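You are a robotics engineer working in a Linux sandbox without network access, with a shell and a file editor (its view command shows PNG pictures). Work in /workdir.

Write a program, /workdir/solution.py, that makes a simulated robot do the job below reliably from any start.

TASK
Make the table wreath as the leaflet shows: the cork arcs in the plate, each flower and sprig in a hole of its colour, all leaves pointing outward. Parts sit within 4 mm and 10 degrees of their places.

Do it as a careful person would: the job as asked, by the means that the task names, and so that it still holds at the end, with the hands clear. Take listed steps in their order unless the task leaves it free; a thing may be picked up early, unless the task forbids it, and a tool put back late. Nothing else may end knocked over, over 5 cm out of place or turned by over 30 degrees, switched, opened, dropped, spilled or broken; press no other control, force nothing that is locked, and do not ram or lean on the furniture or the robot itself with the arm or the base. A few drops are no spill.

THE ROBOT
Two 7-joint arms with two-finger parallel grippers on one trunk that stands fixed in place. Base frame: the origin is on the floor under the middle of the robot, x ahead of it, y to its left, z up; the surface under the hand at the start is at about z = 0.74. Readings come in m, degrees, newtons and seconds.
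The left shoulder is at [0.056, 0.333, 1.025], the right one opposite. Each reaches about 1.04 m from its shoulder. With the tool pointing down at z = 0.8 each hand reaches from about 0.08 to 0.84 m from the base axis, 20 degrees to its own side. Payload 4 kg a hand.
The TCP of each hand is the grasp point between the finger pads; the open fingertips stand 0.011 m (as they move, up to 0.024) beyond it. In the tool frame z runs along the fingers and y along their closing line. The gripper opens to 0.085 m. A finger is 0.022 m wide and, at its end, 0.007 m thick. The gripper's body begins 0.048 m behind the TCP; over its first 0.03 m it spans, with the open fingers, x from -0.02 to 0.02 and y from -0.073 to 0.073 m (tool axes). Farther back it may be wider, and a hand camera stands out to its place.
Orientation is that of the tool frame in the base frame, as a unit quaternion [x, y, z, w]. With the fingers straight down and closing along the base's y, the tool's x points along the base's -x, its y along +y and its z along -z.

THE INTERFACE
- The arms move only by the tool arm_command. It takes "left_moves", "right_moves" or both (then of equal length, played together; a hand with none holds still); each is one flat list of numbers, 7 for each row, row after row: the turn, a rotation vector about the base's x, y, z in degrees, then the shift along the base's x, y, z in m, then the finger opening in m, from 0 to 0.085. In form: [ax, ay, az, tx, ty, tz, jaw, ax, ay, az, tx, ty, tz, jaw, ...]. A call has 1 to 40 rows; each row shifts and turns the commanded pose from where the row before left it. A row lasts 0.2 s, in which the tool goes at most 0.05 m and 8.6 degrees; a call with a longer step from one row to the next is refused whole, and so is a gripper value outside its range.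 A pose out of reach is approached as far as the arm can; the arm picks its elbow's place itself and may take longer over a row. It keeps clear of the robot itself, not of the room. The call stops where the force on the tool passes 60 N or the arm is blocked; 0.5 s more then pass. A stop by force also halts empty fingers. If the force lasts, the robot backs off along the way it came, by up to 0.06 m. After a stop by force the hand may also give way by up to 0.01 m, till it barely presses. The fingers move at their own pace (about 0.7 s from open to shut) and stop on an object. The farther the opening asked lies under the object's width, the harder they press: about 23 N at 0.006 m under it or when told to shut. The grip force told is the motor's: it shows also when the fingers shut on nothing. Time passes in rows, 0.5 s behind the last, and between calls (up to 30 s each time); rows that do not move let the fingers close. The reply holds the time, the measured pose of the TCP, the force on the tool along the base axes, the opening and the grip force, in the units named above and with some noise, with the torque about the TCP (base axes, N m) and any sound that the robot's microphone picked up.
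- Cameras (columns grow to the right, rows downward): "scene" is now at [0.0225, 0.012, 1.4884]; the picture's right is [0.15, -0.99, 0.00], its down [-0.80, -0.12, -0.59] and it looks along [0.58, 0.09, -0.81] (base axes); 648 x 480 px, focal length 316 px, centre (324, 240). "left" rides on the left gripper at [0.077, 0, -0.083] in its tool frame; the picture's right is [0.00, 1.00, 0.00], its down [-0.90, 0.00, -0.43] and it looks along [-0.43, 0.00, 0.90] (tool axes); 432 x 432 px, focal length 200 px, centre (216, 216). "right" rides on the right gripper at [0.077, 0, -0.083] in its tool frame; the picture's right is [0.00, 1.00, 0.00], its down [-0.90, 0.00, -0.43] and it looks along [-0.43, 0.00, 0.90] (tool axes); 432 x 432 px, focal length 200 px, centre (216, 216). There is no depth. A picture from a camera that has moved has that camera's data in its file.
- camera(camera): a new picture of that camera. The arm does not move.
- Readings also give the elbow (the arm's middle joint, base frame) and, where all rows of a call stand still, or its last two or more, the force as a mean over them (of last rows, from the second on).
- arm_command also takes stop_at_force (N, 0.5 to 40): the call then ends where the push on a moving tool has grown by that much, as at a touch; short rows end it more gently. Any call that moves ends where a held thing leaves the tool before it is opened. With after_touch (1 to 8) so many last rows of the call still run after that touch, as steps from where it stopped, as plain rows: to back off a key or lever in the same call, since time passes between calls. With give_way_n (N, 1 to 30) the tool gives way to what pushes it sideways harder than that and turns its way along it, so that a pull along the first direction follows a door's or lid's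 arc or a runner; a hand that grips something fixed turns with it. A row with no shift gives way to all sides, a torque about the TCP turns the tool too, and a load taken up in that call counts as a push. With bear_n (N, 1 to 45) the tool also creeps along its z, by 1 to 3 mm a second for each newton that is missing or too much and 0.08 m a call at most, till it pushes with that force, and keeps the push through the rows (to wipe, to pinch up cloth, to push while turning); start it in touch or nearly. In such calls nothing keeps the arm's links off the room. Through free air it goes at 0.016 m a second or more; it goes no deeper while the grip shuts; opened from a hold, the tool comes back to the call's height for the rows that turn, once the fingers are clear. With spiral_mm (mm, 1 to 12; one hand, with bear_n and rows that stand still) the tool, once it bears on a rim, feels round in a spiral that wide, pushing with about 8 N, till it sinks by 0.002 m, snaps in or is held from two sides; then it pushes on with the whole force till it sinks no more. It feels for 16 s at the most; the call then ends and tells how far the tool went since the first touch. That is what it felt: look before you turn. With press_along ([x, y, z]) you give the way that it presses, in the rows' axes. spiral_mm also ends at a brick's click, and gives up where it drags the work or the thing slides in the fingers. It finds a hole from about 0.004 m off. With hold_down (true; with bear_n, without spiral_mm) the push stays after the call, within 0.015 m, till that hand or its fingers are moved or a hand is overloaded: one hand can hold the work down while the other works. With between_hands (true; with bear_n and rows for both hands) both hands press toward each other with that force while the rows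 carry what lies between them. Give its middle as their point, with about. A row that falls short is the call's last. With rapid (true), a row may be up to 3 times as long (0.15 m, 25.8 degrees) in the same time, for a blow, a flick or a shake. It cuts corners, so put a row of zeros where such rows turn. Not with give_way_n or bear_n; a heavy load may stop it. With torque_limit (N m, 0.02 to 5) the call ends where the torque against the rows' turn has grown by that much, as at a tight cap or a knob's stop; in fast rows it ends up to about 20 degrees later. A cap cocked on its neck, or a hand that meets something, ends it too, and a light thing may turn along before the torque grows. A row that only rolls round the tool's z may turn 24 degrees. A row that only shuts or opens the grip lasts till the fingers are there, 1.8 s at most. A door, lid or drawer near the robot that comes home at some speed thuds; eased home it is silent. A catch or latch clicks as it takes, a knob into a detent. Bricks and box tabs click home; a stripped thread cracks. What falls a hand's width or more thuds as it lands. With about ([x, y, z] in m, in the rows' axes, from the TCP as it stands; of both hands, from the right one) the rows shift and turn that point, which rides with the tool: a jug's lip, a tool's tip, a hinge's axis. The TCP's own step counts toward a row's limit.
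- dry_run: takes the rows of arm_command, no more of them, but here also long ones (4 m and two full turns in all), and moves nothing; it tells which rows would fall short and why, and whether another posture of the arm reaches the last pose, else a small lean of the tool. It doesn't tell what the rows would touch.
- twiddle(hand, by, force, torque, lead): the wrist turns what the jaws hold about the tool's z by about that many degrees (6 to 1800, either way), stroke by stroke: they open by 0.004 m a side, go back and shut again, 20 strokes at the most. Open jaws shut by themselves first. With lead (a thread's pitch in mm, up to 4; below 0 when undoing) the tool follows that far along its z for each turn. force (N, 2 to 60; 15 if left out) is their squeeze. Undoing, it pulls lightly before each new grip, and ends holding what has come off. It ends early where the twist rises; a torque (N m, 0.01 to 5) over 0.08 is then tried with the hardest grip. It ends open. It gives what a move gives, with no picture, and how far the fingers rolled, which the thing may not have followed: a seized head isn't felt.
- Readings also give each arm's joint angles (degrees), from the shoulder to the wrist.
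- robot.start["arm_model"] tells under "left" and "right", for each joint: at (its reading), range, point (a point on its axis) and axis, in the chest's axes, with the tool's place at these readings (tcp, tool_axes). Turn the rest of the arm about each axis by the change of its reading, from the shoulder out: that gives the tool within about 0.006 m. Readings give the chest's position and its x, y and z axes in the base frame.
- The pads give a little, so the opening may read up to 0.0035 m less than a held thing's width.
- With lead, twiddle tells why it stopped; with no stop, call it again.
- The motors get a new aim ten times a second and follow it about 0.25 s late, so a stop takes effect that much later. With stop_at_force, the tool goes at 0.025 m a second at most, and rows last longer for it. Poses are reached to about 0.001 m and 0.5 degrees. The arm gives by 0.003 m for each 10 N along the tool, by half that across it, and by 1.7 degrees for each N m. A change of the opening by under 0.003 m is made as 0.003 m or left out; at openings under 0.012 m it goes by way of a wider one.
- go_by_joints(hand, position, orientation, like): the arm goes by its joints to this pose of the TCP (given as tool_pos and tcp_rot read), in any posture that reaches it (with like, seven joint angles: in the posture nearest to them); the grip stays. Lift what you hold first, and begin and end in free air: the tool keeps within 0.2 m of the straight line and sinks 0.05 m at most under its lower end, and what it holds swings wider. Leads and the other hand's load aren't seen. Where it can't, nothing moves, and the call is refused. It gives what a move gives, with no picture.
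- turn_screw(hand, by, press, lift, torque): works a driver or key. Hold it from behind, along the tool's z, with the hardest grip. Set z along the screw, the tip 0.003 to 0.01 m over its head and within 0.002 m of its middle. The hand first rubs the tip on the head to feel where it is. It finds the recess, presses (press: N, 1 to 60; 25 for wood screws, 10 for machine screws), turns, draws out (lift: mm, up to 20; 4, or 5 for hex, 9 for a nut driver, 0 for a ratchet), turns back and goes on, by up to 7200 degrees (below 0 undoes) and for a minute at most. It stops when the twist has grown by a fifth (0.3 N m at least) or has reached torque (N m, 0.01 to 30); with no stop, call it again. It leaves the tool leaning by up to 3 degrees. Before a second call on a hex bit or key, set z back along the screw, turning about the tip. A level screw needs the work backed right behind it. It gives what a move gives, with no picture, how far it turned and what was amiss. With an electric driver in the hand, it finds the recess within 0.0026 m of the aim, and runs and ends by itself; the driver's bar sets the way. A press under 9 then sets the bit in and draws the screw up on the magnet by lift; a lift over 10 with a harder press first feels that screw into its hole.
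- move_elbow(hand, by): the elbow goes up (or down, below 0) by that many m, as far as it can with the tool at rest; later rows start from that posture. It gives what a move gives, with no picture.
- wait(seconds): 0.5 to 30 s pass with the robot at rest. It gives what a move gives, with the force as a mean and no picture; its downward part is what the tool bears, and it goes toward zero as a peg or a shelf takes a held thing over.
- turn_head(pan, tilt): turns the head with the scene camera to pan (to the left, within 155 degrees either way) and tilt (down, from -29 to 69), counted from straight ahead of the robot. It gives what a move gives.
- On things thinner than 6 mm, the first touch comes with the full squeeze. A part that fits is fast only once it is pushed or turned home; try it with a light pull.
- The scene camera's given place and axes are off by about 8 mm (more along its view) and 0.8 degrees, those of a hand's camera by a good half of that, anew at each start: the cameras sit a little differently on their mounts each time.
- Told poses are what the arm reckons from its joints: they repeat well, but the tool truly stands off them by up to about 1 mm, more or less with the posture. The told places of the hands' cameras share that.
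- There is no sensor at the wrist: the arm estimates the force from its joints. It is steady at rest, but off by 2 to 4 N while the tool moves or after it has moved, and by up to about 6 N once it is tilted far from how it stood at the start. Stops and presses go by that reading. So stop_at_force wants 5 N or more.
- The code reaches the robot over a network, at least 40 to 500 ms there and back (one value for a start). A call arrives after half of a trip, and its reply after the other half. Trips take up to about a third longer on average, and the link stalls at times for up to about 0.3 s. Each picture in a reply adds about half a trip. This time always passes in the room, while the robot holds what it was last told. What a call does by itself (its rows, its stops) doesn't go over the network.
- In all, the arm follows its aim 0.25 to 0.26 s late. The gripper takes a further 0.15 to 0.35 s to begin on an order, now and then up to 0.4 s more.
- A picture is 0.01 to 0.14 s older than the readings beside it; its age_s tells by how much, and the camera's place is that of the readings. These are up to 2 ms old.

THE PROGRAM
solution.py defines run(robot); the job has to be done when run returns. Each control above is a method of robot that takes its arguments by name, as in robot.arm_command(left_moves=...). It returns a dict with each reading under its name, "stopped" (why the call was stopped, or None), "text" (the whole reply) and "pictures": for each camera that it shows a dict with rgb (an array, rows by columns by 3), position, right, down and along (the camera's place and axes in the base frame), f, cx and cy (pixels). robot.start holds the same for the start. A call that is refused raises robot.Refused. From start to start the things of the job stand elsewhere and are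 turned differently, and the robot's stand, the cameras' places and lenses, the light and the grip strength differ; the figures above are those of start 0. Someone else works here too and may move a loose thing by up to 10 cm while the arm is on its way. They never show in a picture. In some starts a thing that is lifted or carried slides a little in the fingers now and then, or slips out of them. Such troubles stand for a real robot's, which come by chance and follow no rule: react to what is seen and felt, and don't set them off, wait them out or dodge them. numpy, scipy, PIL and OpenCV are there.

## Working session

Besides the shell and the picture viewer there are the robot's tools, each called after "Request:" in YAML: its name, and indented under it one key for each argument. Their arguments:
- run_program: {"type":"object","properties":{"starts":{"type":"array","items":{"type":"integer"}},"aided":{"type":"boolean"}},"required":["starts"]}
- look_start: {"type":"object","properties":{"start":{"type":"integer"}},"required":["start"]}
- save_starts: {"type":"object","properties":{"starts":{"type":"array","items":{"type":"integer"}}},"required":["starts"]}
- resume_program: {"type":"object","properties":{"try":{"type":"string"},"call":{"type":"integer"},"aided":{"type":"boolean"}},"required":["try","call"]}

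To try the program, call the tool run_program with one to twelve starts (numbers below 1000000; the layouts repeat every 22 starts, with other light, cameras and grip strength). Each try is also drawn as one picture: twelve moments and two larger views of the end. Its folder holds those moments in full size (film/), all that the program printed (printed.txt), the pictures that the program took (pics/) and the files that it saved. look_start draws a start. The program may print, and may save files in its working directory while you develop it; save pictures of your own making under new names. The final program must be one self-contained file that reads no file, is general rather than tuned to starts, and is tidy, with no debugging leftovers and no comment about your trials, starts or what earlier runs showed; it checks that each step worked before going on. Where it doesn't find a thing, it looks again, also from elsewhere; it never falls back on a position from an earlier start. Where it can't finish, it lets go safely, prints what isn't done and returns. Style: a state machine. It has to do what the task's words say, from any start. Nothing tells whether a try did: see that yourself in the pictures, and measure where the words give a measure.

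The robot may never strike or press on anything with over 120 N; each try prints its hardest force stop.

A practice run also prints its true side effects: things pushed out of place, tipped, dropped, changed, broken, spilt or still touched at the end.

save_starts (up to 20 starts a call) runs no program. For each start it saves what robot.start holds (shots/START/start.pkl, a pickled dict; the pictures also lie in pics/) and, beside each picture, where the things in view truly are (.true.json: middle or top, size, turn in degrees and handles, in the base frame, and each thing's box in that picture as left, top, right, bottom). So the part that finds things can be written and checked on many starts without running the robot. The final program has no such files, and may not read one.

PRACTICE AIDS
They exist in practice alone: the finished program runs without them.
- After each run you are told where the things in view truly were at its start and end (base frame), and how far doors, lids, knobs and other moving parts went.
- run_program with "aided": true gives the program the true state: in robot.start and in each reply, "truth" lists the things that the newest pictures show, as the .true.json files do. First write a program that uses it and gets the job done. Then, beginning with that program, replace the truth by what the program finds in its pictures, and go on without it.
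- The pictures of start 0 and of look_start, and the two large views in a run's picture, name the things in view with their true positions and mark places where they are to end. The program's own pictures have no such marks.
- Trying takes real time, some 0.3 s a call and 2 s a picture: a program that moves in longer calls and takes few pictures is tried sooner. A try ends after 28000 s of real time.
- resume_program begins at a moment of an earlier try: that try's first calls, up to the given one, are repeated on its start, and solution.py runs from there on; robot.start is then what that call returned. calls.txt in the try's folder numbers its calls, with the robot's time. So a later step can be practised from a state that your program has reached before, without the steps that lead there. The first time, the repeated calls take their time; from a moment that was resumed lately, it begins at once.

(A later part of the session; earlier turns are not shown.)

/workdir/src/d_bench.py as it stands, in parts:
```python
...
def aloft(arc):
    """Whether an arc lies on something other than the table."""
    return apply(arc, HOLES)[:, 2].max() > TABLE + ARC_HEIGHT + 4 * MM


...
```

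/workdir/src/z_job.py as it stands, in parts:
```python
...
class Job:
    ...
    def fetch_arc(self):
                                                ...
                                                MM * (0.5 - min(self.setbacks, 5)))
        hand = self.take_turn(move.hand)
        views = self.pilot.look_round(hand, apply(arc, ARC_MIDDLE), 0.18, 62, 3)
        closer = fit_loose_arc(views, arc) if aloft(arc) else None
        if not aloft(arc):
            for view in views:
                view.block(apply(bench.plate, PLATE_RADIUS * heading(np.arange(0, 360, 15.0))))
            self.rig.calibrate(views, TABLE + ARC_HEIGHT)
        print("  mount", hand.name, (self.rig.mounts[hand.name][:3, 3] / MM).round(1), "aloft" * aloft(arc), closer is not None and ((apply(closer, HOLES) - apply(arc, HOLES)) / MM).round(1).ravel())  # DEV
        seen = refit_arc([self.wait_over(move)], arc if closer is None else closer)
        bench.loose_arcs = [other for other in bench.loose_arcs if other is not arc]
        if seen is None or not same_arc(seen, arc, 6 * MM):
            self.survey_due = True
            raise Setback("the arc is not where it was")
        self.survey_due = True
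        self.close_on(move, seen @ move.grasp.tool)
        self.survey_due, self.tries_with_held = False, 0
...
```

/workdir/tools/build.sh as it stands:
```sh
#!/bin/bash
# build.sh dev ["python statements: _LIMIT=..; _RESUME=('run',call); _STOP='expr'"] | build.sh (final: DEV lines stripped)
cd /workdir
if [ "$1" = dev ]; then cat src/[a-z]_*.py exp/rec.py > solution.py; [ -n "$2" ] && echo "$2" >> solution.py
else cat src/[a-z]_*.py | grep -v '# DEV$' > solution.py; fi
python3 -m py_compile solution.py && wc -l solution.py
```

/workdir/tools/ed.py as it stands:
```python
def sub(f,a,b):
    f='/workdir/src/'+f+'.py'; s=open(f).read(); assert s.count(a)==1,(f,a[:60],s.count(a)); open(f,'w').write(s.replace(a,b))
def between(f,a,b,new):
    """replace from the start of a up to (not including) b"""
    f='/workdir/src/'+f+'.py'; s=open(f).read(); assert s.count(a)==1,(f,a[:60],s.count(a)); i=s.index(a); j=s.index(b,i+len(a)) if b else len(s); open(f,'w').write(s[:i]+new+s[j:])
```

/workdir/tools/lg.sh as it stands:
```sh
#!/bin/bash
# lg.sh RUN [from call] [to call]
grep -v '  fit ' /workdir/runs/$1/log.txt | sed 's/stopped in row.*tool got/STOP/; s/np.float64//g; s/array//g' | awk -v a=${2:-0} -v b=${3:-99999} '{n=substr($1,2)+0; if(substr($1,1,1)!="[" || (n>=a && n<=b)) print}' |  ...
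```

```bash
cd /workdir && python3 - <<'E'
import sys; sys.path.insert(0,'tools')
from ed import *
sub('z_job','"aloft" * aloft(arc)','"aloft" * bool(aloft(arc))')
E
tools/build.sh dev "_LIMIT=1600"; cat exp/rec.py; cat src/d_bench.py
```

```text
2454 solution.py

# ---- dev only
import pickle as _pk, time as _tm, os as _os, glob as _gl
np.set_printoptions(precision=4,suppress=True,linewidth=170,legacy='1.25')
_PREP=None; _LIMIT=10**9; _RESUME=None; _STOP=None
exec(open('/workdir/exp/state.py').read())
class _Rec:
    def __init__(s,r):
        s._r=r; s.Refused=r.Refused; s.start=r.start; s._f=open('calls.pkl','wb'); s.n=0; s.t=0; s._put('start',{},r.start); s.t0=_tm.time(); s.truth={}; s.spent={}
    def _put(s,name,kw,o):
        if isinstance(o,dict):
            o=dict(o); s.t=o.get('t',s.t)
            if 'pictures' in o: o['pictures']={c:{k:v for k,v in p.items() if k!='rgb'} for c,p in o['pictures'].items()}
        _pk.dump((name,kw,o),s._f); s._f.flush()
    def __getattr__(s,name):
        def call(**kw):
            t=_tm.time()
            try: o=getattr(s._r,name)(**kw)
            except s.Refused as e: s._put(name,kw,str(e)); print('  REFUSED',name,str(e)[:150]); raise
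            s.truth=o.get('truth') or s.truth; s.n+=1; s._put(name,kw,o); a=s.spent.setdefault(name,[0,0]); a[0]+=1; a[1]+=_tm.time()-t
            if s.n>=_LIMIT: raise KeyError('call limit')
            if o.get('heard'): print('HEARD: '+o['heard'])
            if o.get('stopped') and 'stop_at_force' not in kw: print('  STOPPED',name,o['stopped'][:90])
            return o
        return call
def _state(job,state):
    if state.__name__ not in ('choose','carry','recover'): print(state.__name__)
    if state.__name__=='choose':
        _dump(job,'state_%04d.pkl'%job.rig.robot.n)
        if _STOP and eval(_STOP): raise KeyError('stop condition')
_print=print
def run(robot):
    import traceback
    r=_N[0]=_Rec(robot); f=open('log.txt','w'); loud=[]
    def p(*a):
        _print('[%d t%.0f r%.0f]'%(r.n,r.t,_tm.time()-r.t0),*a,file=f,flush=True)
        if isinstance(a[0],str) and not a[0].startswith(' ') and (': ' in a[0] or 'wreath is' in a[0]): loud.append('[%d] %s'%(r.n,a[0][:90]))
    globals()['print']=p
    try:
        if _RESUME:
            job=_load('/workdir/runs/%s/state_%04d.pkl'%_RESUME,r); r.n=_RESUME[1]; open('resumed.txt','w').write('%s %d'%_RESUME)
        else: job=Job(r)
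        if _PREP: exec(_PREP)
        job.run()
    except Exception: f.write(traceback.format_exc()); loud.append(traceback.format_exc()[-300:] if 'KeyError' not in traceback.format_exc()[-40:] else 'limit')
    finally: p('END',{k:(v[0],round(v[1])) for k,v in r.spent.items()},'cpu %.0f'%_tm.process_time()); _print(' | '.join(loud[:6]+(['...%d...'%len(loud)]+loud[-2:] if len(loud)>6 else [])),'real %.0f'%(_tm.time()-r.t0))

# ---------------------------------------------------------------- arcs, plate, racks and leaflet

# An arc's frame has its origin at the centre of its curve, at the height of its top, and x through its middle.
ARC_INNER, ARC_OUTER, ARC_HEIGHT, ARC_HALF_ANGLE = 0.073, 0.115, 0.024, 43.6
ARC_MIDDLE = np.array([0.094, 0, 0])
ARC_PIECES = np.array([[radius * heading(angle + end) - depth * Z for end in (-7.5, 7.5) for depth in (0, ARC_HEIGHT)
                        for radius in (ARC_INNER - MM, ARC_OUTER + 2 * MM)] for angle in np.arange(-37.5, 40, 15)])
HOLE_COLOURS = ("green", "pink", "green", "yellow")
HOLES = heading(np.array([-33.75, -11.25, 11.25, 33.75])) * np.array([[0.098], [0.093], [0.098], [0.093]])
PLATE_RADIUS, PLATE_TOP, CORK_TOP = 0.125, TABLE + 0.016, TABLE + 0.032


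def flat_pose(place, yaw):
    return pose(place, turn(Z, yaw))


def fit_flat_pose(model, seen):
    """The level pose that lays the model's points best on the seen ones."""
    a, b = model - model.mean(0), seen - seen.mean(0)
    axes = turn(Z, bearing([(a[:, :2] * b[:, :2]).sum(), np.cross(a, b)[:, 2].sum()]))
    return pose(seen.mean(0) - axes @ model.mean(0), axes)


def ring_response(view, colour, middles):
    """How much a ring of that colour stands out at these places, against the brightness round it."""
    spokes = heading(np.arange(0, 360, 45.0))
    inside, outside = (view.sample(view.rgb, middles[..., None, :] + r * spokes) for r in (6.3 * MM, 11 * MM))
    contrast = np.sort((inside - outside) @ np.float32(RING_CONTRAST[colour]), -1)
    return contrast[..., 1:5].mean(-1) / (np.median(outside[..., 1], -1) + 20)


def blobs(view, mask, z, smallest, largest):
    """The middles, at the height z, of the patches of a mask whose width lies in that range."""
    _, _, stats, middles = cv2.connectedComponentsWithStats((mask & (view.blocked == 0)).astype(np.uint8))
    places = view.on_level(middles[1:], z)
    pixel = view.project(places)[1] / view.f
    widths = pixel * np.sqrt(4 / np.pi * stats[1:, cv2.CC_STAT_AREA])
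    return places[(widths > smallest) & (widths < largest) & (pixel < 4 * MM)]


def measure_rings(view, arc):
    """The rings of the arc that show well, by hole number."""
    places = apply(arc, HOLES)
    found = {k: measure_ring(view, HOLE_COLOURS[k], places[k], arc[:3, :3]) for k in np.flatnonzero(view.sees(places))}
    return {k: middle for k, middle in found.items() if middle is not None}


def refit_arc(views, arc):
    """The arc's pose, at its known height and slant, from its rings in these views; None where too few show."""
    rings = [item for view in views for item in measure_rings(view, arc).items()]
    numbers, seen = np.array([k for k, _ in rings], int), np.array([middle for _, middle in rings])
    while len(set(numbers)) >= 3:
        arc = fit_flat_pose(apply(arc, HOLES[numbers]), seen) @ arc
        miss = length(apply(arc, HOLES[numbers]) - seen)
        if miss.max() < 2 * MM:
            return arc
        numbers, seen = np.delete(numbers, miss.argmax()), np.delete(seen, miss.argmax(), 0)
    return None


def find_arcs(view, z):
    """The poses of the arcs whose top, at about the height z, shows in one view."""
    arcs = []
    yaws = np.arange(0, 360, 2.0)
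    spread = np.array([(HOLES - HOLES[1]) @ turn(Z, yaw).T for yaw in yaws])
    for pink in blobs(view, view.scores["pink"] > 0, z, 8 * MM, 22 * MM):
        responses = np.array([ring_response(view, HOLE_COLOURS[k], pink + spread[:, k]) for k in (0, 2, 3)])
        best = np.clip(responses, 1e-3, 0.3).prod(0).argmax()
        if responses[:, best].min() > 0.03:
            arc = refit_arc([view], fit_flat_pose(HOLES, pink + spread[best]))
            arcs += [] if arc is None else [arc]
    return arcs


def fit_arc(views, arc, pivot, spread):
    """The pose that fits the arc's rings best, and how many rings each view shows.

    The arc may have shifted (m) and turned (radians) in the frame `pivot` by about `spread`.
    """
    rings = [measure_rings(view, arc) for view in views]
    shown = [(view, list(own), view.project([*own.values()])[0]) for view, own in zip(views, rings) if own]

    def moved(x):
        return pivot @ pose((x * spread)[:3], Rotation.from_rotvec((x * spread)[3:]).as_matrix()) @ inverse(pivot) @ arc

    def residuals(x):
        places = apply(moved(x), HOLES)
        misses = [(view.project(places[numbers])[0] - pixels).ravel() / 0.25 for view, numbers, pixels in shown]
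        return np.concatenate([x, *misses])

    return moved(least_squares(residuals, np.zeros(6), loss="soft_l1", f_scale=3.0).x), np.array([*map(len, rings)])


def fit_loose_arc(views, arc):
    """The pose of an arc that may lie at any height and slant, or None where its rings don't show from two sides."""
    for _ in range(2):
        arc, counts = fit_arc(views, arc, pose(apply(arc, ARC_MIDDLE)), np.array([0.01] * 3 + [0.2] * 3))
    if counts.max() < 3 or (counts >= 2).sum() < 2 or angle_between(arc[:3, 2], Z) > 45:
        return None
    return arc if aloft(arc) else refit_arc(views, flat_pose((*arc[:2, 3], TABLE + ARC_HEIGHT), bearing(arc[:3, 0])))


def fit_held_arc(view, arc, tool):
    """The pose of an arc that may have slid in the fingers of the tool, or None where too few rings show."""
    if len(measure_rings(view, arc)) < 3:
        arc = next((found for found in find_arcs(view, arc[2, 3]) if same_arc(found, arc)), arc)
    arc, counts = fit_arc([view], arc, tool, np.array([5 * MM, 3 * MM, 2 * MM, 0.01, 0.08, 0.04]))
    return arc if counts[0] >= 2 else None


def aloft(arc):
    """Whether an arc lies on something other than the table."""
    return apply(arc, HOLES)[:, 2].max() > TABLE + ARC_HEIGHT + 4 * MM


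def ring_evidence(views, colour, places):
    """How much the views agree on a ring of that colour at these places."""
    return sum(np.clip(ring_response(view, colour, places), 0, 0.3) * view.sees(places) for view in views) + 0.003


def arcs_through_rings(views, known):
    """The arcs other than the known ones, at any height and slant, each found from its pink ring."""
    turns = Rotation.from_euler("ZXY", list(itertools.product(range(0, 360, 3), range(-28, 29, 4), (-16, 0, 16))), True)
    spread = np.array([turns.apply(hole - HOLES[1]) for hole in HOLES])
    seeds, z = [], TABLE + ARC_HEIGHT
    for view in views:
        for pink in blobs(view, view.scores["pink"] > 0, z, 8 * MM, 24 * MM):
            ray = pink + np.outer(np.arange(0, 0.042, 2 * MM), (view.eye - pink) / (view.eye[2] - z))
            evidence = ring_evidence(views, "pink", ray)
            seeds.append((evidence.max(), ray[evidence.argmax()]))
    arcs, tried = [], [apply(arc, HOLES[1]) for arc in known]
    for _, pink in sorted(seeds, key=lambda seed: -seed[0]):
        near = sorted((view for view in views if view.sees(pink)), key=lambda view: length(view.eye - pink))[:4]
        if len(near) > 1 and len(arcs) + len(known) < 4 and all(length(pink - other) > 6 * MM for other in tried):
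            tried.append(pink)
            best = np.prod([ring_evidence(near, HOLE_COLOURS[k], pink + spread[k]) for k in (0, 2, 3)], 0).argmax()
            arc = fit_loose_arc(near, pose(pink, turns[best].as_matrix()) @ pose(-HOLES[1]))
            if arc is not None and not any(same_arc(arc, other, 0.015) for other in [*known, *arcs]):
                arcs.append(arc)
    return arcs


def same_arc(a, b, within=0.03):
    return length(apply(a, ARC_MIDDLE) - apply(b, ARC_MIDDLE)) < within and angle_between(a[:3, 0], b[:3, 0]) < 20


# The plate's frame has its origin in its middle, at the height of the seated arcs' tops, and x along a divider.
PLATE_PROFILE = np.array([[122.9, 0], [124.7, 2.2], [124.7, 12.8]]) * MM  # radius and depth of the rim's corners
SEARCH_X, SEARCH_Y = (0.15, 1.0), (-0.7, 0.75)


def search_grid(step, z):
    return level_grid(np.arange(*SEARCH_X, step), np.arange(*SEARCH_Y, step), z)


def mosaic(views, images, grid):
    """The mean of the views' images over a grid of points, and how many views see each point."""
    seen = np.array([view.sees(grid) for view in views])
    values = np.array([view.sample(image.astype(np.float32), grid) for view, image in zip(views, images)])
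    return ((values * seen).sum(0) / np.maximum(seen.sum(0), 1)).astype(np.float32), seen.sum(0)


def spot_plate(views):
    """Roughly where the brown plate is, or None."""
    step = 4 * MM
    grid = search_grid(step, PLATE_TOP)
    brown, _ = mosaic(views, [view.scores["plate"] > 0 for view in views], grid)
    r = np.hypot(*np.mgrid[-40:41, -40:41]) * step
    zones = [(r < 0.068, 1.0), (r < 0.122, 0.6), ((r > 0.13) & (r < 0.16), -1.5)]
    score = cv2.filter2D(brown, -1, sum(weight * zone / zone.sum() for zone, weight in zones))
    return grid.reshape(-1, 3)[score.argmax()] if score.max() > 0.5 else None


def fit_plate_middle(views, guess):
    """The plate's middle from its outline, and how many points of the outline speak for it."""
    spokes, middle = heading(np.arange(0, 360, 3.0)), np.array([guess[0], guess[1], PLATE_TOP])
    pixel = min(length(middle - view.eye) / view.f for view in views)
    for reach, floor in ((12 * MM, 0.6), (5 * MM, 0.5), (3 * MM, 0.0)):
        edges = []
        for view in views:
            table = np.percentile(view.sample(view.rgb[..., 1], middle + 0.145 * spokes), 75)
            dark = -np.log(np.maximum(view.rgb[..., 1], np.float32(floor * table)) + 25)  # hides the rim's inner groove
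            slope = ((view.eye - middle) @ spokes.T - PLATE_RADIUS) / (view.eye[2] - PLATE_TOP)
            rim = middle + (PLATE_PROFILE[:, 0] + slope[:, None] * PLATE_PROFILE[:, 1]).max(1)[:, None] * spokes
            offsets, rise = find_edges(view, dark, rim, spokes, reach + pixel, 0.4 * pixel)
            within, beyond = (view.sample(view.scores["plate"], rim + (offsets + k * pixel)[:, None] * spokes)
                              for k in (-3, 3))
            edges.append((offsets, rise * (within > beyond) * (within > -3)))
        offsets, rise = np.concatenate(edges, 1)
        outward = np.tile(spokes, (len(views), 1))
        shift, growth, good = fit_circle(offsets, outward, rise > 0.08, 0.6 * pixel, stiffness=12.0)
        middle += shift
    sound = good.any() and length(outward[good].mean(0)) < 0.8 and abs(growth) < 1.0 * MM + pixel
    return middle, good.sum() * sound


def fit_plate_yaw(views, middle):
    """The direction of the dividers, whose tops are lighter than their flanks, or None."""
    angles = np.arange(0, 360, 0.2)
    lines = middle + heading(angles)[:, None] * np.linspace(0.078, 0.112, 12)[:, None]
    across, total = heading(angles + 90)[:, None], 0
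    for view in views:
        light = np.log(view.rgb.sum(2) + 20)
        ridge = sum(sign * view.sample(light, lines + at * MM * across)
                    for at, sign in ((-2.5, -1), (-0.5, 1), (0.5, 1), (2.5, -1)))
        bare = view.sees(lines) & (view.sample(view.scores["plate"], lines) > -8)
        total = total + np.median(ridge * bare, 1).reshape(4, -1).sum(0)
    total = cv2.GaussianBlur(np.tile(total, 3)[None], (0, 0), 1.5)[0, len(total):2 * len(total)]
    return wrap(angles[total.argmax()], 90) if total.max() > 0.1 else None


LEAFLET_WIDTH, LEAFLET_HEIGHT, LEAFLET_LEAN = 0.425, 0.305, 30.0


def find_leaflet(views, plate):
    """The level pose of the middle of the leaflet's foot, where its white meets the table behind the plate."""
    step, best = 4 * MM, (0.25, None)
    pale = [view.rgb[..., 2] > 0.8 * view.rgb[..., 1] for view in views]
    inside = np.abs(np.arange(-68, 69)) * step < LEAFLET_WIDTH / 2
    foot = np.where(inside, 1 / inside.sum(), -0.7 / (~inside).sum())
    kernel = np.array([-1.0 * inside / inside.sum()] * 3 + [0 * foot] + [foot] * 3) / 3
    for yaw in range(-14, 15, 2):
        grid = apply(flat_pose((*plate[:2], TABLE), yaw),
                     level_grid(np.arange(0.11, 0.55, step), np.arange(-0.62, 0.62, step), 0.0))
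        score = cv2.filter2D(mosaic(views, pale, grid)[0], -1, kernel)[:, 68:-68]
        if score.max() > best[0]:
            best = (score.max(), flat_pose(grid[:, 68:-68].reshape(-1, 3)[score.argmax()], yaw))
    return best[1]


def leaflet_balls(leaflet):
    up = turn(Y, LEAFLET_LEAN) @ Z
    face = [h * up + w * Y + 0.006 * X for h in np.linspace(0, LEAFLET_HEIGHT, 21)
            for w in np.linspace(-0.5, 0.5, 29) * LEAFLET_WIDTH]
    return np.pad(apply(leaflet, face), ((0, 0), (0, 1)), constant_values=0.012)


RACK_TOP, RACK_LENGTH, RACK_PITCH = TABLE + 0.025, 0.27, 0.075
RACK_WIDTHS = {0.050: 0.085, 0.072: 0.120}  # by the distance between the two rows of holes
Rack = namedtuple("Rack", "pose half holes")


def find_racks(views):
    """The two wooden racks, told by their two rows of four dark holes."""
    dots = []
    for view in views:
        light = view.rgb[..., 0]
        around = cv2.morphologyEx(light, cv2.MORPH_CLOSE, np.ones((11, 11), np.uint8))
        found = blobs(view, light < 0.62 * around, RACK_TOP, 2.5 * MM, 11 * MM)
        rim = found[:, None] + 9 * MM * heading(np.arange(0, 360, 45.0))
        R, G, B = np.moveaxis(view.sample(view.rgb, rim), -1, 0)
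        dots.append(found[((R > 1.12 * G) & (R < 1.55 * G) & (B < 0.8 * G) & (B > 0.4 * G)).mean(1) > 0.8])
    dots = np.concatenate(dots)
    racks = []
    for rows, width in RACK_WIDTHS.items() if len(dots) else ():
        holes = level_grid(RACK_PITCH * (np.arange(4) - 1.5), [-rows / 2, rows / 2], 0.0).reshape(-1, 3)
        turned = np.array([holes @ turn(Z, yaw).T for yaw in range(-90, 90, 2)])
        seeds = dots[np.unique(np.round(dots / 0.008), axis=0, return_index=True)[1]]
        guesses = (seeds[:, None, None, None] + turned[:, None] - turned[:, :, None]).reshape(-1, 8, 3)
        gaps, nearest = cKDTree(dots).query(guesses, distance_upper_bound=6 * MM)
        support = np.maximum(1 - (gaps / (6 * MM)) ** 2, 0).sum(1)
        likely = np.argsort(-support)[:400]
        covered = mosaic(views, [view.scores["green"] > 0 for view in views], guesses[likely])[0]
        best = likely[(support[likely] + 0.6 * (np.minimum(2 * covered, 1) * np.isinf(gaps[likely])).sum(1)).argmax()]
        hit = np.isfinite(gaps[best])
        if hit.sum() >= 4:
            T = fit_flat_pose(holes[hit], dots[nearest[best, hit]])
            racks.append(Rack(T, np.array([RACK_LENGTH, width]) / 2, apply(T, holes)))
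    return racks
```

Request:
run_program:
  starts: [27,25,42,22,41,43]
  aided: true

```text
start 27: the program ran to its end; ended at 887 s after 362 calls; force stops 0; side effects: none; picture: runs/027_start27/film.png
truly, at the start (base frame, m): wreath plate middle [0.416, 0.132, 0.748], turned -90.0 degrees; cork arc middle [0.228, 0.133, 0.752], turned 91.0 degrees; cork arc middle [0.525, 0.309, 0.752], turned -1.0 degrees; cork arc middle [0.321, -0.074, 0.752], turned -169.0 degrees; cork arc middle [0.546, -0.061, 0.752], turned 177.0 degrees; paper rose middle [0.247, 0.504, 0.765], turned -177.0 degrees; paper buttercup middle [0.383, 0.506, 0.771], turned 114.0 degrees; paper buttercup middle [0.601, 0.448, 0.765], turned -157.0 degrees; paper rose middle [0.39, 0.334, 0.765], turned 29.0 degrees; paper buttercup middle [0.253, 0.578, 0.765], turned 164.0 degrees; paper rose middle [0.297, 0.353, 0.765], turned -160.0 degrees; paper rose middle [0.596, 0.556, 0.765], turned 1.0 degrees; paper buttercup middle [0.441, 0.581, 0.765], turned 88.0 degrees; leaf sprig middle [0.272, -0.15, 0.762], turned 14.0 degrees; leaf sprig middle [0.382, -0.295, 0.761], turned 74.0 degrees; leaf sprig middle [0.238, -0.274, 0.761], turned 91.0 degrees
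truly, at the end (base frame, m): wreath plate middle [0.416, 0.132, 0.748], turned -90.0 degrees; cork arc middle [0.357, 0.07, 0.76], turned 136.0 degrees; cork arc middle [0.475, 0.194, 0.76], turned -45.0 degrees; cork arc middle [0.355, 0.193, 0.76], turned 45.0 degrees; cork arc middle [0.476, 0.072, 0.76], turned -135.0 degrees; paper rose middle [0.247, 0.504, 0.765], turned -177.0 degrees; paper buttercup middle [0.383, 0.506, 0.771], turned 114.0 degrees; paper buttercup middle [0.601, 0.448, 0.765], turned -157.0 degrees; paper rose middle [0.39, 0.334, 0.765], turned 29.0 degrees; paper buttercup middle [0.253, 0.578, 0.765], turned 164.0 degrees; paper rose middle [0.297, 0.353, 0.765], turned -160.0 degrees; paper rose middle [0.596, 0.556, 0.765], turned 1.0 degrees; paper buttercup middle [0.441, 0.581, 0.765], turned 88.0 degrees; leaf sprig middle [0.444, -0.036, 0.761], turned -98.0 degrees; leaf sprig middle [0.382, -0.295, 0.761], turned 74.0 degrees; leaf sprig middle [0.238, -0.274, 0.761], turned 91.0 degrees
[70] fetch_arc: the fingers did not get round the arc | [215] hand_over: the right arm found no way | [326] HEARD: thud | [328] inspect: the thing has left the fingers | roject(points)[0], outside)
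  File "solution.py", line 306, in sample
    values = cv2.remap(image, grid, None, cv2.INTER_LINEAR, borderValue=(outside,) * 3)
cv2.error: OpenCV(4.12.0) /io/opencv/modules/imgproc/src/imgwarp.cpp:1703: error: (-215:Assertion failed) !_map1.empty() in function 'remap'

 real 838

start 25: the program ran to its end; ended at 1785 s after 819 calls; force stops 0; side effects: none; picture: runs/027_start25/film.png
truly, at the start (base frame, m): wreath plate middle [0.533, -0.09, 0.748], turned 177.0 degrees; cork arc middle [0.383, 0.102, 0.752], turned -6.0 degrees; cork arc middle [0.587, 0.126, 0.752], turned 4.0 degrees; cork arc middle [0.375, -0.27, 0.752], turned -180.0 degrees; cork arc middle [0.565, -0.27, 0.752], turned -180.0 degrees; paper rose middle [0.339, 0.376, 0.765], turned 158.0 degrees; paper buttercup middle [0.289, 0.201, 0.765], turned -36.0 degrees; paper buttercup middle [0.658, 0.293, 0.765], turned 133.0 degrees; paper rose middle [0.417, 0.378, 0.765], turned 127.0 degrees; paper buttercup middle [0.677, 0.223, 0.765], turned -132.0 degrees; paper rose middle [0.536, 0.388, 0.765], turned 84.0 degrees; paper rose middle [0.752, 0.224, 0.765], turned 81.0 degrees; paper buttercup middle [0.59, 0.185, 0.753], turned 61.0 degrees; leaf sprig middle [0.288, -0.357, 0.761], turned -86.0 degrees; leaf sprig middle [0.382, -0.471, 0.768], turned -91.0 degrees; leaf sprig middle [0.263, -0.466, 0.745], turned 162.0 degrees
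truly, at the end (base frame, m): wreath plate middle [0.533, -0.09, 0.748], turned 177.0 degrees; cork arc middle [0.596, -0.033, 0.76], turned -48.0 degrees; cork arc middle [0.47, -0.147, 0.76], turned 132.0 degrees; cork arc middle [0.474, -0.027, 0.76], turned 43.0 degrees; cork arc middle [0.589, -0.152, 0.76], turned -138.0 degrees; paper rose middle [0.58, -0.17, 0.778], turned 133.0 degrees; paper buttercup middle [0.623, -0.112, 0.778], turned -70.0 degrees; paper buttercup middle [0.51, -0.18, 0.778], turned -157.0 degrees; paper rose middle [0.452, -0.138, 0.778], turned 52.0 degrees; paper buttercup middle [0.555, 0.001, 0.778], turned -166.0 degrees; paper rose middle [0.482, -0.009, 0.778], turned -39.0 degrees; paper rose middle [0.613, -0.042, 0.778], turned 33.0 degrees; paper buttercup middle [0.44, -0.068, 0.778], turned 65.0 degrees; leaf sprig middle [0.512, 0.032, 0.775], turned 100.0 degrees; leaf sprig middle [0.631, -0.162, 0.776], turned -36.0 degrees; leaf sprig middle [0.654, -0.072, 0.776], turned 9.0 degrees
[817] The wreath is made. real 1494

start 42: the program ran to its end; ended at 2024 s after 913 calls; force stops 0; side effects: none; picture: runs/027_start42/film.png
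truly, at the start (base frame, m): wreath plate middle [0.487, 0.034, 0.748], turned 176.0 degrees; cork arc middle [0.471, 0.225, 0.752], turned 3.0 degrees; cork arc middle [0.665, 0.22, 0.752], turned 0.0 degrees; cork arc middle [0.467, -0.164, 0.752], turned -173.0 degrees; cork arc middle [0.654, -0.158, 0.752], turned 170.0 degrees; paper rose middle [0.462, 0.485, 0.765], turned 159.0 degrees; paper buttercup middle [0.625, 0.464, 0.765], turned -17.0 degrees; paper buttercup middle [0.53, 0.489, 0.765], turned -67.0 degrees; paper rose middle [0.384, 0.402, 0.765], turned -55.0 degrees; paper buttercup middle [0.472, 0.282, 0.757], turned 7.0 degrees; paper rose middle [0.608, 0.334, 0.771], turned -90.0 degrees; paper rose middle [0.669, 0.005, 0.765], turned -48.0 degrees; paper buttercup middle [0.685, 0.299, 0.765], turned 139.0 degrees; leaf sprig middle [0.458, -0.413, 0.761], turned -171.0 degrees; leaf sprig middle [0.398, -0.327, 0.759], turned 170.0 degrees; leaf sprig middle [0.532, -0.276, 0.768], turned 90.0 degrees
truly, at the end (base frame, m): wreath plate middle [0.486, 0.036, 0.748], turned 175.0 degrees; cork arc middle [0.432, 0.1, 0.76], turned 40.0 degrees; cork arc middle [0.553, 0.09, 0.76], turned -50.0 degrees; cork arc middle [0.541, -0.029, 0.76], turned -140.0 degrees; cork arc middle [0.421, -0.019, 0.76], turned 130.0 degrees; paper rose middle [0.403, -0.009, 0.778], turned 88.0 degrees; paper buttercup middle [0.397, 0.061, 0.778], turned -58.0 degrees; paper buttercup middle [0.577, 0.01, 0.778], turned -170.0 degrees; paper rose middle [0.442, 0.117, 0.778], turned -176.0 degrees; paper buttercup middle [0.46, -0.054, 0.778], turned 66.0 degrees; paper rose middle [0.57, 0.08, 0.778], turned -152.0 degrees; paper rose middle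 [0.532, -0.046, 0.778], turned -125.0 degrees; paper buttercup middle [0.514, 0.126, 0.778], turned -163.0 degrees; leaf sprig middle [0.39, 0.111, 0.775], turned 144.0 degrees; leaf sprig middle [0.472, 0.158, 0.775], turned 98.0 degrees; leaf sprig middle [0.409, -0.06, 0.775], turned -128.0 degrees
[109] check_arc: the arc does not sit in its place | [281] HEARD: thud | [281] hand_over: the right arm found no way | [467] plant: the sprig has slid in the fingers | [745] inspect: the left hand can't get there | [756] inspect: the left hand can't get there | ...8... | [770] plant: the buttercup has slid in the fingers | [909] The wreath is made. real 1790

start 22: the program ran to its end; ended at 2330 s after 1006 calls; force stops 0; side effects: none; picture: runs/027_start22/film.png
truly, at the start (base frame, m): wreath plate middle [0.475, 0.125, 0.748], turned -90.0 degrees; cork arc middle [0.352, 0.307, 0.752], turned 3.0 degrees; cork arc middle [0.534, 0.328, 0.752], turned 5.0 degrees; cork arc middle [0.367, -0.073, 0.752], turned -1.0 degrees; cork arc middle [0.572, -0.075, 0.752], turned 174.0 degrees; paper rose middle [0.35, 0.57, 0.765], turned -159.0 degrees; paper buttercup middle [0.294, 0.186, 0.765], turned -125.0 degrees; paper buttercup middle [0.666, 0.192, 0.765], turned -14.0 degrees; paper rose middle [0.624, 0.588, 0.765], turned 127.0 degrees; paper buttercup middle [0.673, 0.422, 0.765], turned -81.0 degrees; paper rose middle [0.448, 0.566, 0.765], turned 152.0 degrees; paper rose middle [0.748, 0.498, 0.765], turned -18.0 degrees; paper buttercup middle [0.402, 0.362, 0.758], turned 173.0 degrees; leaf sprig middle [0.307, -0.179, 0.762], turned 43.0 degrees; leaf sprig middle [0.308, 0.058, 0.761], turned 62.0 degrees; leaf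 sprig middle [0.43, -0.171, 0.768], turned 90.0 degrees
truly, at the end (base frame, m): wreath plate middle [0.475, 0.125, 0.748], turned -90.0 degrees; cork arc middle [0.413, 0.185, 0.76], turned 45.0 degrees; cork arc middle [0.535, 0.187, 0.76], turned -45.0 degrees; cork arc middle [0.414, 0.065, 0.76], turned 135.0 degrees; cork arc middle [0.534, 0.066, 0.76], turned -135.0 degrees; paper rose middle [0.421, 0.204, 0.778], turned 38.0 degrees; paper buttercup middle [0.381, 0.143, 0.778], turned -141.0 degrees; paper buttercup middle [0.493, 0.219, 0.778], turned 90.0 degrees; paper rose middle [0.526, 0.048, 0.778], turned -33.0 degrees; paper buttercup middle [0.566, 0.108, 0.778], turned -72.0 degrees; paper rose middle [0.553, 0.179, 0.778], turned 122.0 degrees; paper rose middle [0.395, 0.073, 0.778], turned -85.0 degrees; paper buttercup middle [0.455, 0.032, 0.778], turned 20.0 degrees; leaf sprig middle [0.498, 0.005, 0.775], turned -78.0 degrees; leaf sprig middle [0.448, 0.246, 0.775], turned 104.0 degrees; leaf sprig middle [0.371, 0.193, 0.775], turned 148.0 degrees
[73] fetch_arc: the fingers did not get round the arc | [306] fetch_part: the thing has left the fingers | [542] hand_over: the right arm found no way | [1004] The wreath is made. real 1948

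start 41: the program ran to its end; ended at 2118 s after 967 calls; force stops 0; side effects: none; picture: runs/027_start41/film.png
truly, at the start (base frame, m): wreath plate middle [0.475, 0.125, 0.748], turned -90.0 degrees; cork arc middle [0.418, 0.333, 0.752], turned 155.0 degrees; cork arc middle [0.654, 0.24, 0.752], turned -87.0 degrees; cork arc middle [0.377, -0.066, 0.752], turned 180.0 degrees; cork arc middle [0.579, -0.073, 0.752], turned -175.0 degrees; paper rose middle [0.726, 0.475, 0.765], turned -7.0 degrees; paper buttercup middle [0.584, 0.589, 0.765], turned 163.0 degrees; paper buttercup middle [0.278, 0.411, 0.765], turned 111.0 degrees; paper rose middle [0.282, 0.239, 0.765], turned -136.0 degrees; paper buttercup middle [0.709, 0.415, 0.765], turned 102.0 degrees; paper rose middle [0.321, 0.574, 0.765], turned 167.0 degrees; paper rose middle [0.694, 0.573, 0.765], turned 133.0 degrees; paper buttercup middle [0.479, 0.603, 0.765], turned -32.0 degrees; leaf sprig middle [0.3, 0.014, 0.761], turned 35.0 degrees; leaf sprig middle [0.34, -0.347, 0.761], turned -12.0 degrees; leaf sprig middle [0.432, -0.176, 0.768], turned 90.0 degrees
truly, at the end (base frame, m): wreath plate middle [0.475, 0.125, 0.748], turned -90.0 degrees; cork arc middle [0.415, 0.064, 0.76], turned 135.0 degrees; cork arc middle [0.535, 0.185, 0.76], turned -45.0 degrees; cork arc middle [0.415, 0.186, 0.76], turned 45.0 degrees; cork arc middle [0.536, 0.065, 0.76], turned -134.0 degrees; paper rose middle [0.553, 0.177, 0.778], turned -80.0 degrees; paper buttercup middle [0.457, 0.032, 0.778], turned 123.0 degrees; paper buttercup middle [0.493, 0.216, 0.778], turned 54.0 degrees; paper rose middle [0.528, 0.046, 0.778], turned 149.0 degrees; paper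 buttercup middle [0.568, 0.107, 0.778], turned -3.0 degrees; paper rose middle [0.423, 0.204, 0.778], turned -32.0 degrees; paper rose middle [0.397, 0.072, 0.778], turned -169.0 degrees; paper buttercup middle [0.383, 0.144, 0.778], turned -77.0 degrees; leaf sprig middle [0.501, 0.004, 0.775], turned -78.0 degrees; leaf sprig middle [0.355, 0.099, 0.775], turned -165.0 degrees; leaf sprig middle [0.543, 0.227, 0.775], turned 57.0 degrees
[262] plant: the sprig has slid in the fingers | [348] plant: the sprig has slid in the fingers | [698] inspect: the thing has left the fingers | [966] The wreath is made. real 1781

start 43: the program ran to its end; ended at 3137 s after 1306 calls; force stops 0; side effects: none; picture: runs/027_start43/film.png
truly, at the start (base frame, m): wreath plate middle [0.544, -0.027, 0.748], turned -98.0 degrees; cork arc middle [0.471, 0.17, 0.752], turned 0.0 degrees; cork arc middle [0.651, 0.163, 0.752], turned -3.0 degrees; cork arc middle [0.475, -0.22, 0.752], turned -180.0 degrees; cork arc middle [0.684, -0.22, 0.752], turned -178.0 degrees; paper rose middle [0.544, 0.424, 0.765], turned 17.0 degrees; paper buttercup middle [0.509, 0.223, 0.763], turned -167.0 degrees; paper buttercup middle [0.668, 0.418, 0.765], turned 148.0 degrees; paper rose middle [0.395, 0.32, 0.765], turned 131.0 degrees; paper buttercup middle [0.609, 0.241, 0.765], turned 62.0 degrees; paper rose middle [0.833, 0.331, 0.765], turned 108.0 degrees; paper rose middle [0.407, 0.432, 0.765], turned -133.0 degrees; paper buttercup middle [0.743, 0.242, 0.765], turned -49.0 degrees; leaf sprig middle [0.387, -0.295, 0.761], turned -100.0 degrees; leaf sprig middle [0.427, -0.494, 0.761], turned -49.0 degrees; leaf sprig middle [0.532, -0.326,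 0.768], turned 90.0 degrees
truly, at the end (base frame, m): wreath plate middle [0.544, -0.027, 0.748], turned -98.0 degrees; cork arc middle [0.611, 0.025, 0.76], turned -53.0 degrees; cork arc middle [0.491, 0.041, 0.76], turned 38.0 degrees; cork arc middle [0.596, -0.094, 0.76], turned -143.0 degrees; cork arc middle [0.475, -0.078, 0.76], turned 127.0 degrees; paper rose middle [0.501, 0.058, 0.778], turned -122.0 degrees; paper buttercup middle [0.574, 0.062, 0.778], turned -159.0 degrees; paper buttercup middle [0.512, -0.115, 0.778], turned -145.0 degrees; paper rose middle [0.628, 0.015, 0.778], turned 75.0 degrees; paper buttercup middle [0.633, -0.056, 0.778], turned -145.0 degrees; paper rose middle [0.458, -0.067, 0.778], turned 41.0 degrees; paper rose middle [0.585, -0.11, 0.778], turned 60.0 degrees; paper buttercup middle [0.453, 0.003, 0.778], turned -157.0 degrees; leaf sprig middle [0.534, 0.096, 0.775], turned 93.0 degrees; leaf sprig middle [0.449, 0.054, 0.775], turned 140.0 degrees; leaf sprig middle [0.553, -0.149, 0.775], turned -84.0 degrees
[104] fetch_arc: the thing has left the fingers | [154] fetch_arc: the thing has left the fingers | [455] fetch_part: the thing has left the fingers | [592] fetch_part: the sprig does not lie as it seemed to | [604] fetch_part: the sprig does not lie as it seemed to | [661] fetch_part: the sprig is not where it was | ...17... | [1134] inspect: the thing has left the fingers | [1302] The wreath is made. real 2477
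```

```bash
cd /workdir; tail -30 runs/027_start27/log.txt | cut -c1-170; echo ------; W=170 tools/lg.sh 027_start27 55 362 | grep -v 'shift\|File\|^  \| fit \|lead\|\] [a-z_]*$\|yaws\|aside'
```

```text
[305 t755 r708] hand_over
[305 t755 r715]   handover crown 0 0.7 0.2 [ -6.  43. -35.  97. -30.  49. -10.] [-17.  37. -30.  96. -32.  60. -53.]
[310 t773 r737]   held  tip [0. 0. 0.] [0.44 0.1 ] [0.07 0.18] mid [20.4 17.2 33.3] moved [-1.8 -0.3 -2.8] [-0.2  2.2 -1. ]
[317 t784 r748]   gripped crown 0.0175 41.2 [ 0.5 -0.2  0.4]
[319 t788 r753] inspect
[326 t807 r774] HEARD: thud
[326 t807 r774]   STOPPED go_by_joints stopped (right hand): the held thing left the tool; the commanded pose is now the measured
[326 t807 r774] trying another way: the right arm found no way
[328 t812 r778]   yaws [-150, -60, 45]
[328 t812 r778] inspect: the thing has left the fingers
[329 t814 r779] survey
Traceback (most recent call last):
  File "solution.py", line 2451, in run
    job.run()
    ~~~~~~~^^
  File "solution.py", line 1877, in run
    state = state()
  File "solution.py", line 2021, in survey
    bench.racks = find_racks(views) or bench.racks
                  ~~~~~~~~~~^^^^^^^
  File "solution.py", line 614, in find_racks
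    R, G, B = np.moveaxis(view.sample(view.rgb, rim), -1, 0)
                          ~~~~~~~~~~~^^^^^^^^^^^^^^^
  File "solution.py", line 279, in sample
    return sample(image, self.project(points)[0], outside)
  File "solution.py", line 306, in sample
    values = cv2.remap(image, grid, None, cv2.INTER_LINEAR, borderValue=(outside,) * 3)
cv2.error: OpenCV(4.12.0) /io/opencv/modules/imgproc/src/imgwarp.cpp:1703: error: (-215:Assertion failed) !_map1.empty() in function 'remap'

[362 t887 r838] END {'go_by_joints': (132, 411), 'camera': (121, 86), 'arm_command': (109, 177)} cpu 126
------
[58 t141 r161]   arc seated [ 1.  -0.6  0.9 -0.6]
[58 t141 r162]   arc plan [0.5, 0.5, 1.2]
[64 t162 r179]   mount left [-1.   0.6 -1.4]  False
[70 t173 r188] fetch_arc: the fingers did not get round the arc
[102 t244 r263]   survey [0.4154 0.132 ] 0.6800298527041774 3 2 [6, 4, 4]
[102 t244 r265]   arc plan [0.6, 0.6, 1.3]
[108 t281 r286]   mount right [ 6.6 -2.6 -0.3]  False
[115 t298 r298]   gripped arc 0.0429 40.5 [-0.3 -0.1 -0.1]
[118 t302 r303]   arc in hand [0.7 0.9 0.6] [-0.1 -0.3  0.6]
[125 t313 r317]   arc over -0.4 None
[129 t319 r323]   arc seated [ 1.  -0.6  1.5 -0.6]
[129 t319 r325]   arc plan [0.7, 0.4]
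[135 t339 r341]   mount right [ 6.5 -2.4 -0.4]  False
[142 t353 r350]   gripped arc 0.0429 40.9 [-0.5  0.  -0.1]
[145 t360 r357]   arc in hand [ 1.3 -0.6  0.4] [ 0.   0.2 -0.1]
[149 t368 r366]   arc over -0.5 None
[153 t373 r371]   arc seated [1.  0.2 1.2 0.2]
[153 t373 r372]   arc plan [0.8]
[159 t388 r384]   mount right [ 6.5 -2.2 -0.3]  False
[166 t410 r397]   gripped arc 0.0429 41.0 [-0.2 -0.3 -0.1]
[169 t420 r408]   arc in hand [-1.1  0.8  0.8] [-0.   0.4 -0.6]
[173 t428 r416]   arc over -0.5 None
[177 t433 r420]   arc seated [ 1.3 -0.4  1.2 -0.4]
[201 t501 r471]   wreath [0.4147 0.1321] 0.6935513451762868 [(([ 0.1 , -0.05,  0.17,  0.09, -0.03, -0.06,  0.01]), ([-0.7,  0.9, -1.9])), (([ 0.08, -0.04, -0.03,  0.03, -
[205 t513 r483]   pick right leaf 50 4.4 access [0.] [  0.  53. -35.  69.  24.  71.  42.]
[208 t524 r490]   part sprig [ 0.5738 -0.1232  0.7492] 79 [508.54   0.74   0.1 ] [0.2 0.3 0.1] [-0.5 -0.8  1. ]
[213 t532 r494]   gripped leaf 0.0039 36.5 [-0.2 -0.7 -0.5]
[214 t534 r501]   handover crown 0 0.8 0.2 [-18.  43. -38. 100. -26.  53.  -6.] [-16.  43. -46.  93. -20.  51. -71.]
[215 t539 r506]   STOPPED go_by_joints stopped (right hand): the held thing left the tool; the commanded pose is now the measured
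[215 t539 r506] hand_over: the right arm found no way
[248 t611 r576]   survey [0.4148 0.1318] 0.6765584373894213 0 2 [8, 4, 4]
[252 t637 r593]   pick right leaf 50 4.4 access [0.] [  4.  45. -28.  82.  16.  62.  22.]
[255 t644 r597]   part sprig [ 0.5205 -0.0964  0.7488] 78 [476.91   0.72   0.11] [0.2 0.1 0.4] [ 0.2 -1.   0.3]
[259 t651 r602]   gripped leaf 0.0035 36.5 [ 0.4 -0.6 -0.2]
[260 t653 r607]   handover crown 0 0.8 0.2 [-18.  43. -38. 100. -26.  53.  -6.] [-16.  43. -46.  94. -20.  51. -71.]
[265 t664 r622]   held  tip [0. 0. 0.] [0.5  0.05] [0.01 0.12] mid [ 23.5 -16.6  35.8] moved [ 1.7  0.1 -1. ] [-0.9  1.4  1. ]
[269 t672 r628]   gripped crown 0.0172 39.9 [-0.  -0.1 -0.1]
[280 t697 r655]   held  tip [ 0. -0.  0.] [0.37 0.1 ] [0.07 0.08 0.04 0.14] mid [-0.9  0.1 18.1] moved [-1.  -0.   1.2] [ 0.6  1.6 -0.1]
[283 t705 r661]   rings (0, 2) 11 5 [0.  0.8] [0.  0.8]
[286 t711 r669]   over 0.2 STOP slide 0.0 lateral [ 0.1 -0.8 -0.2] [0. 0. 0.]
[290 t717 r674]   examine (0, 2) sprig [0.69 0.04] [2.1 0.3 0.5] 0.9 3.4 
[295 t728 r689]   pick left leaf -50 4.6 access [0.] [ 37.  44. -42.  91.  29.  52.  72.]
[299 t744 r699]   part sprig [ 0.2483 -0.1395  0.7485] 90 [514.45   0.74   0.1 ] [-0.4 -0.  -0.3] [-0.5  0.2 -0.6]
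[304 t753 r705]   gripped leaf 0.0039 36.3 [ 0.1 -0.1  0.4]
[305 t755 r715]   handover crown 0 0.7 0.2 [ -6.  43. -35.  97. -30.  49. -10.] [-17.  37. -30.  96. -32.  60. -53.]
[310 t773 r737]   held  tip [0. 0. 0.] [0.44 0.1 ] [0.07 0.18] mid [20.4 17.2 33.3] moved [-1.8 -0.3 -2.8] [-0.2  2.2 -1. ]
[317 t784 r748]   gripped crown 0.0175 41.2 [ 0.5 -0.2  0.4]
[326 t807 r774] HEARD: thud
[326 t807 r774]   STOPPED go_by_joints stopped (right hand): the held thing left the tool; the commanded pose is now the measured
[326 t807 r774] trying another way: the right arm found no way
[328 t812 r778] inspect: the thing has left the fingers
Traceback (most recent call last):
cv2.error: OpenCV(4.12.0) /io/opencv/modules/imgproc/src/imgwarp.cpp:1703: error: (-215:Assertion failed) !_map1.empty() in function 'remap'

[362 t887 r838] END {'go_by_joints': (132, 411), 'camera': (121, 86), 'arm_command': (109, 177)} cpu 126
```

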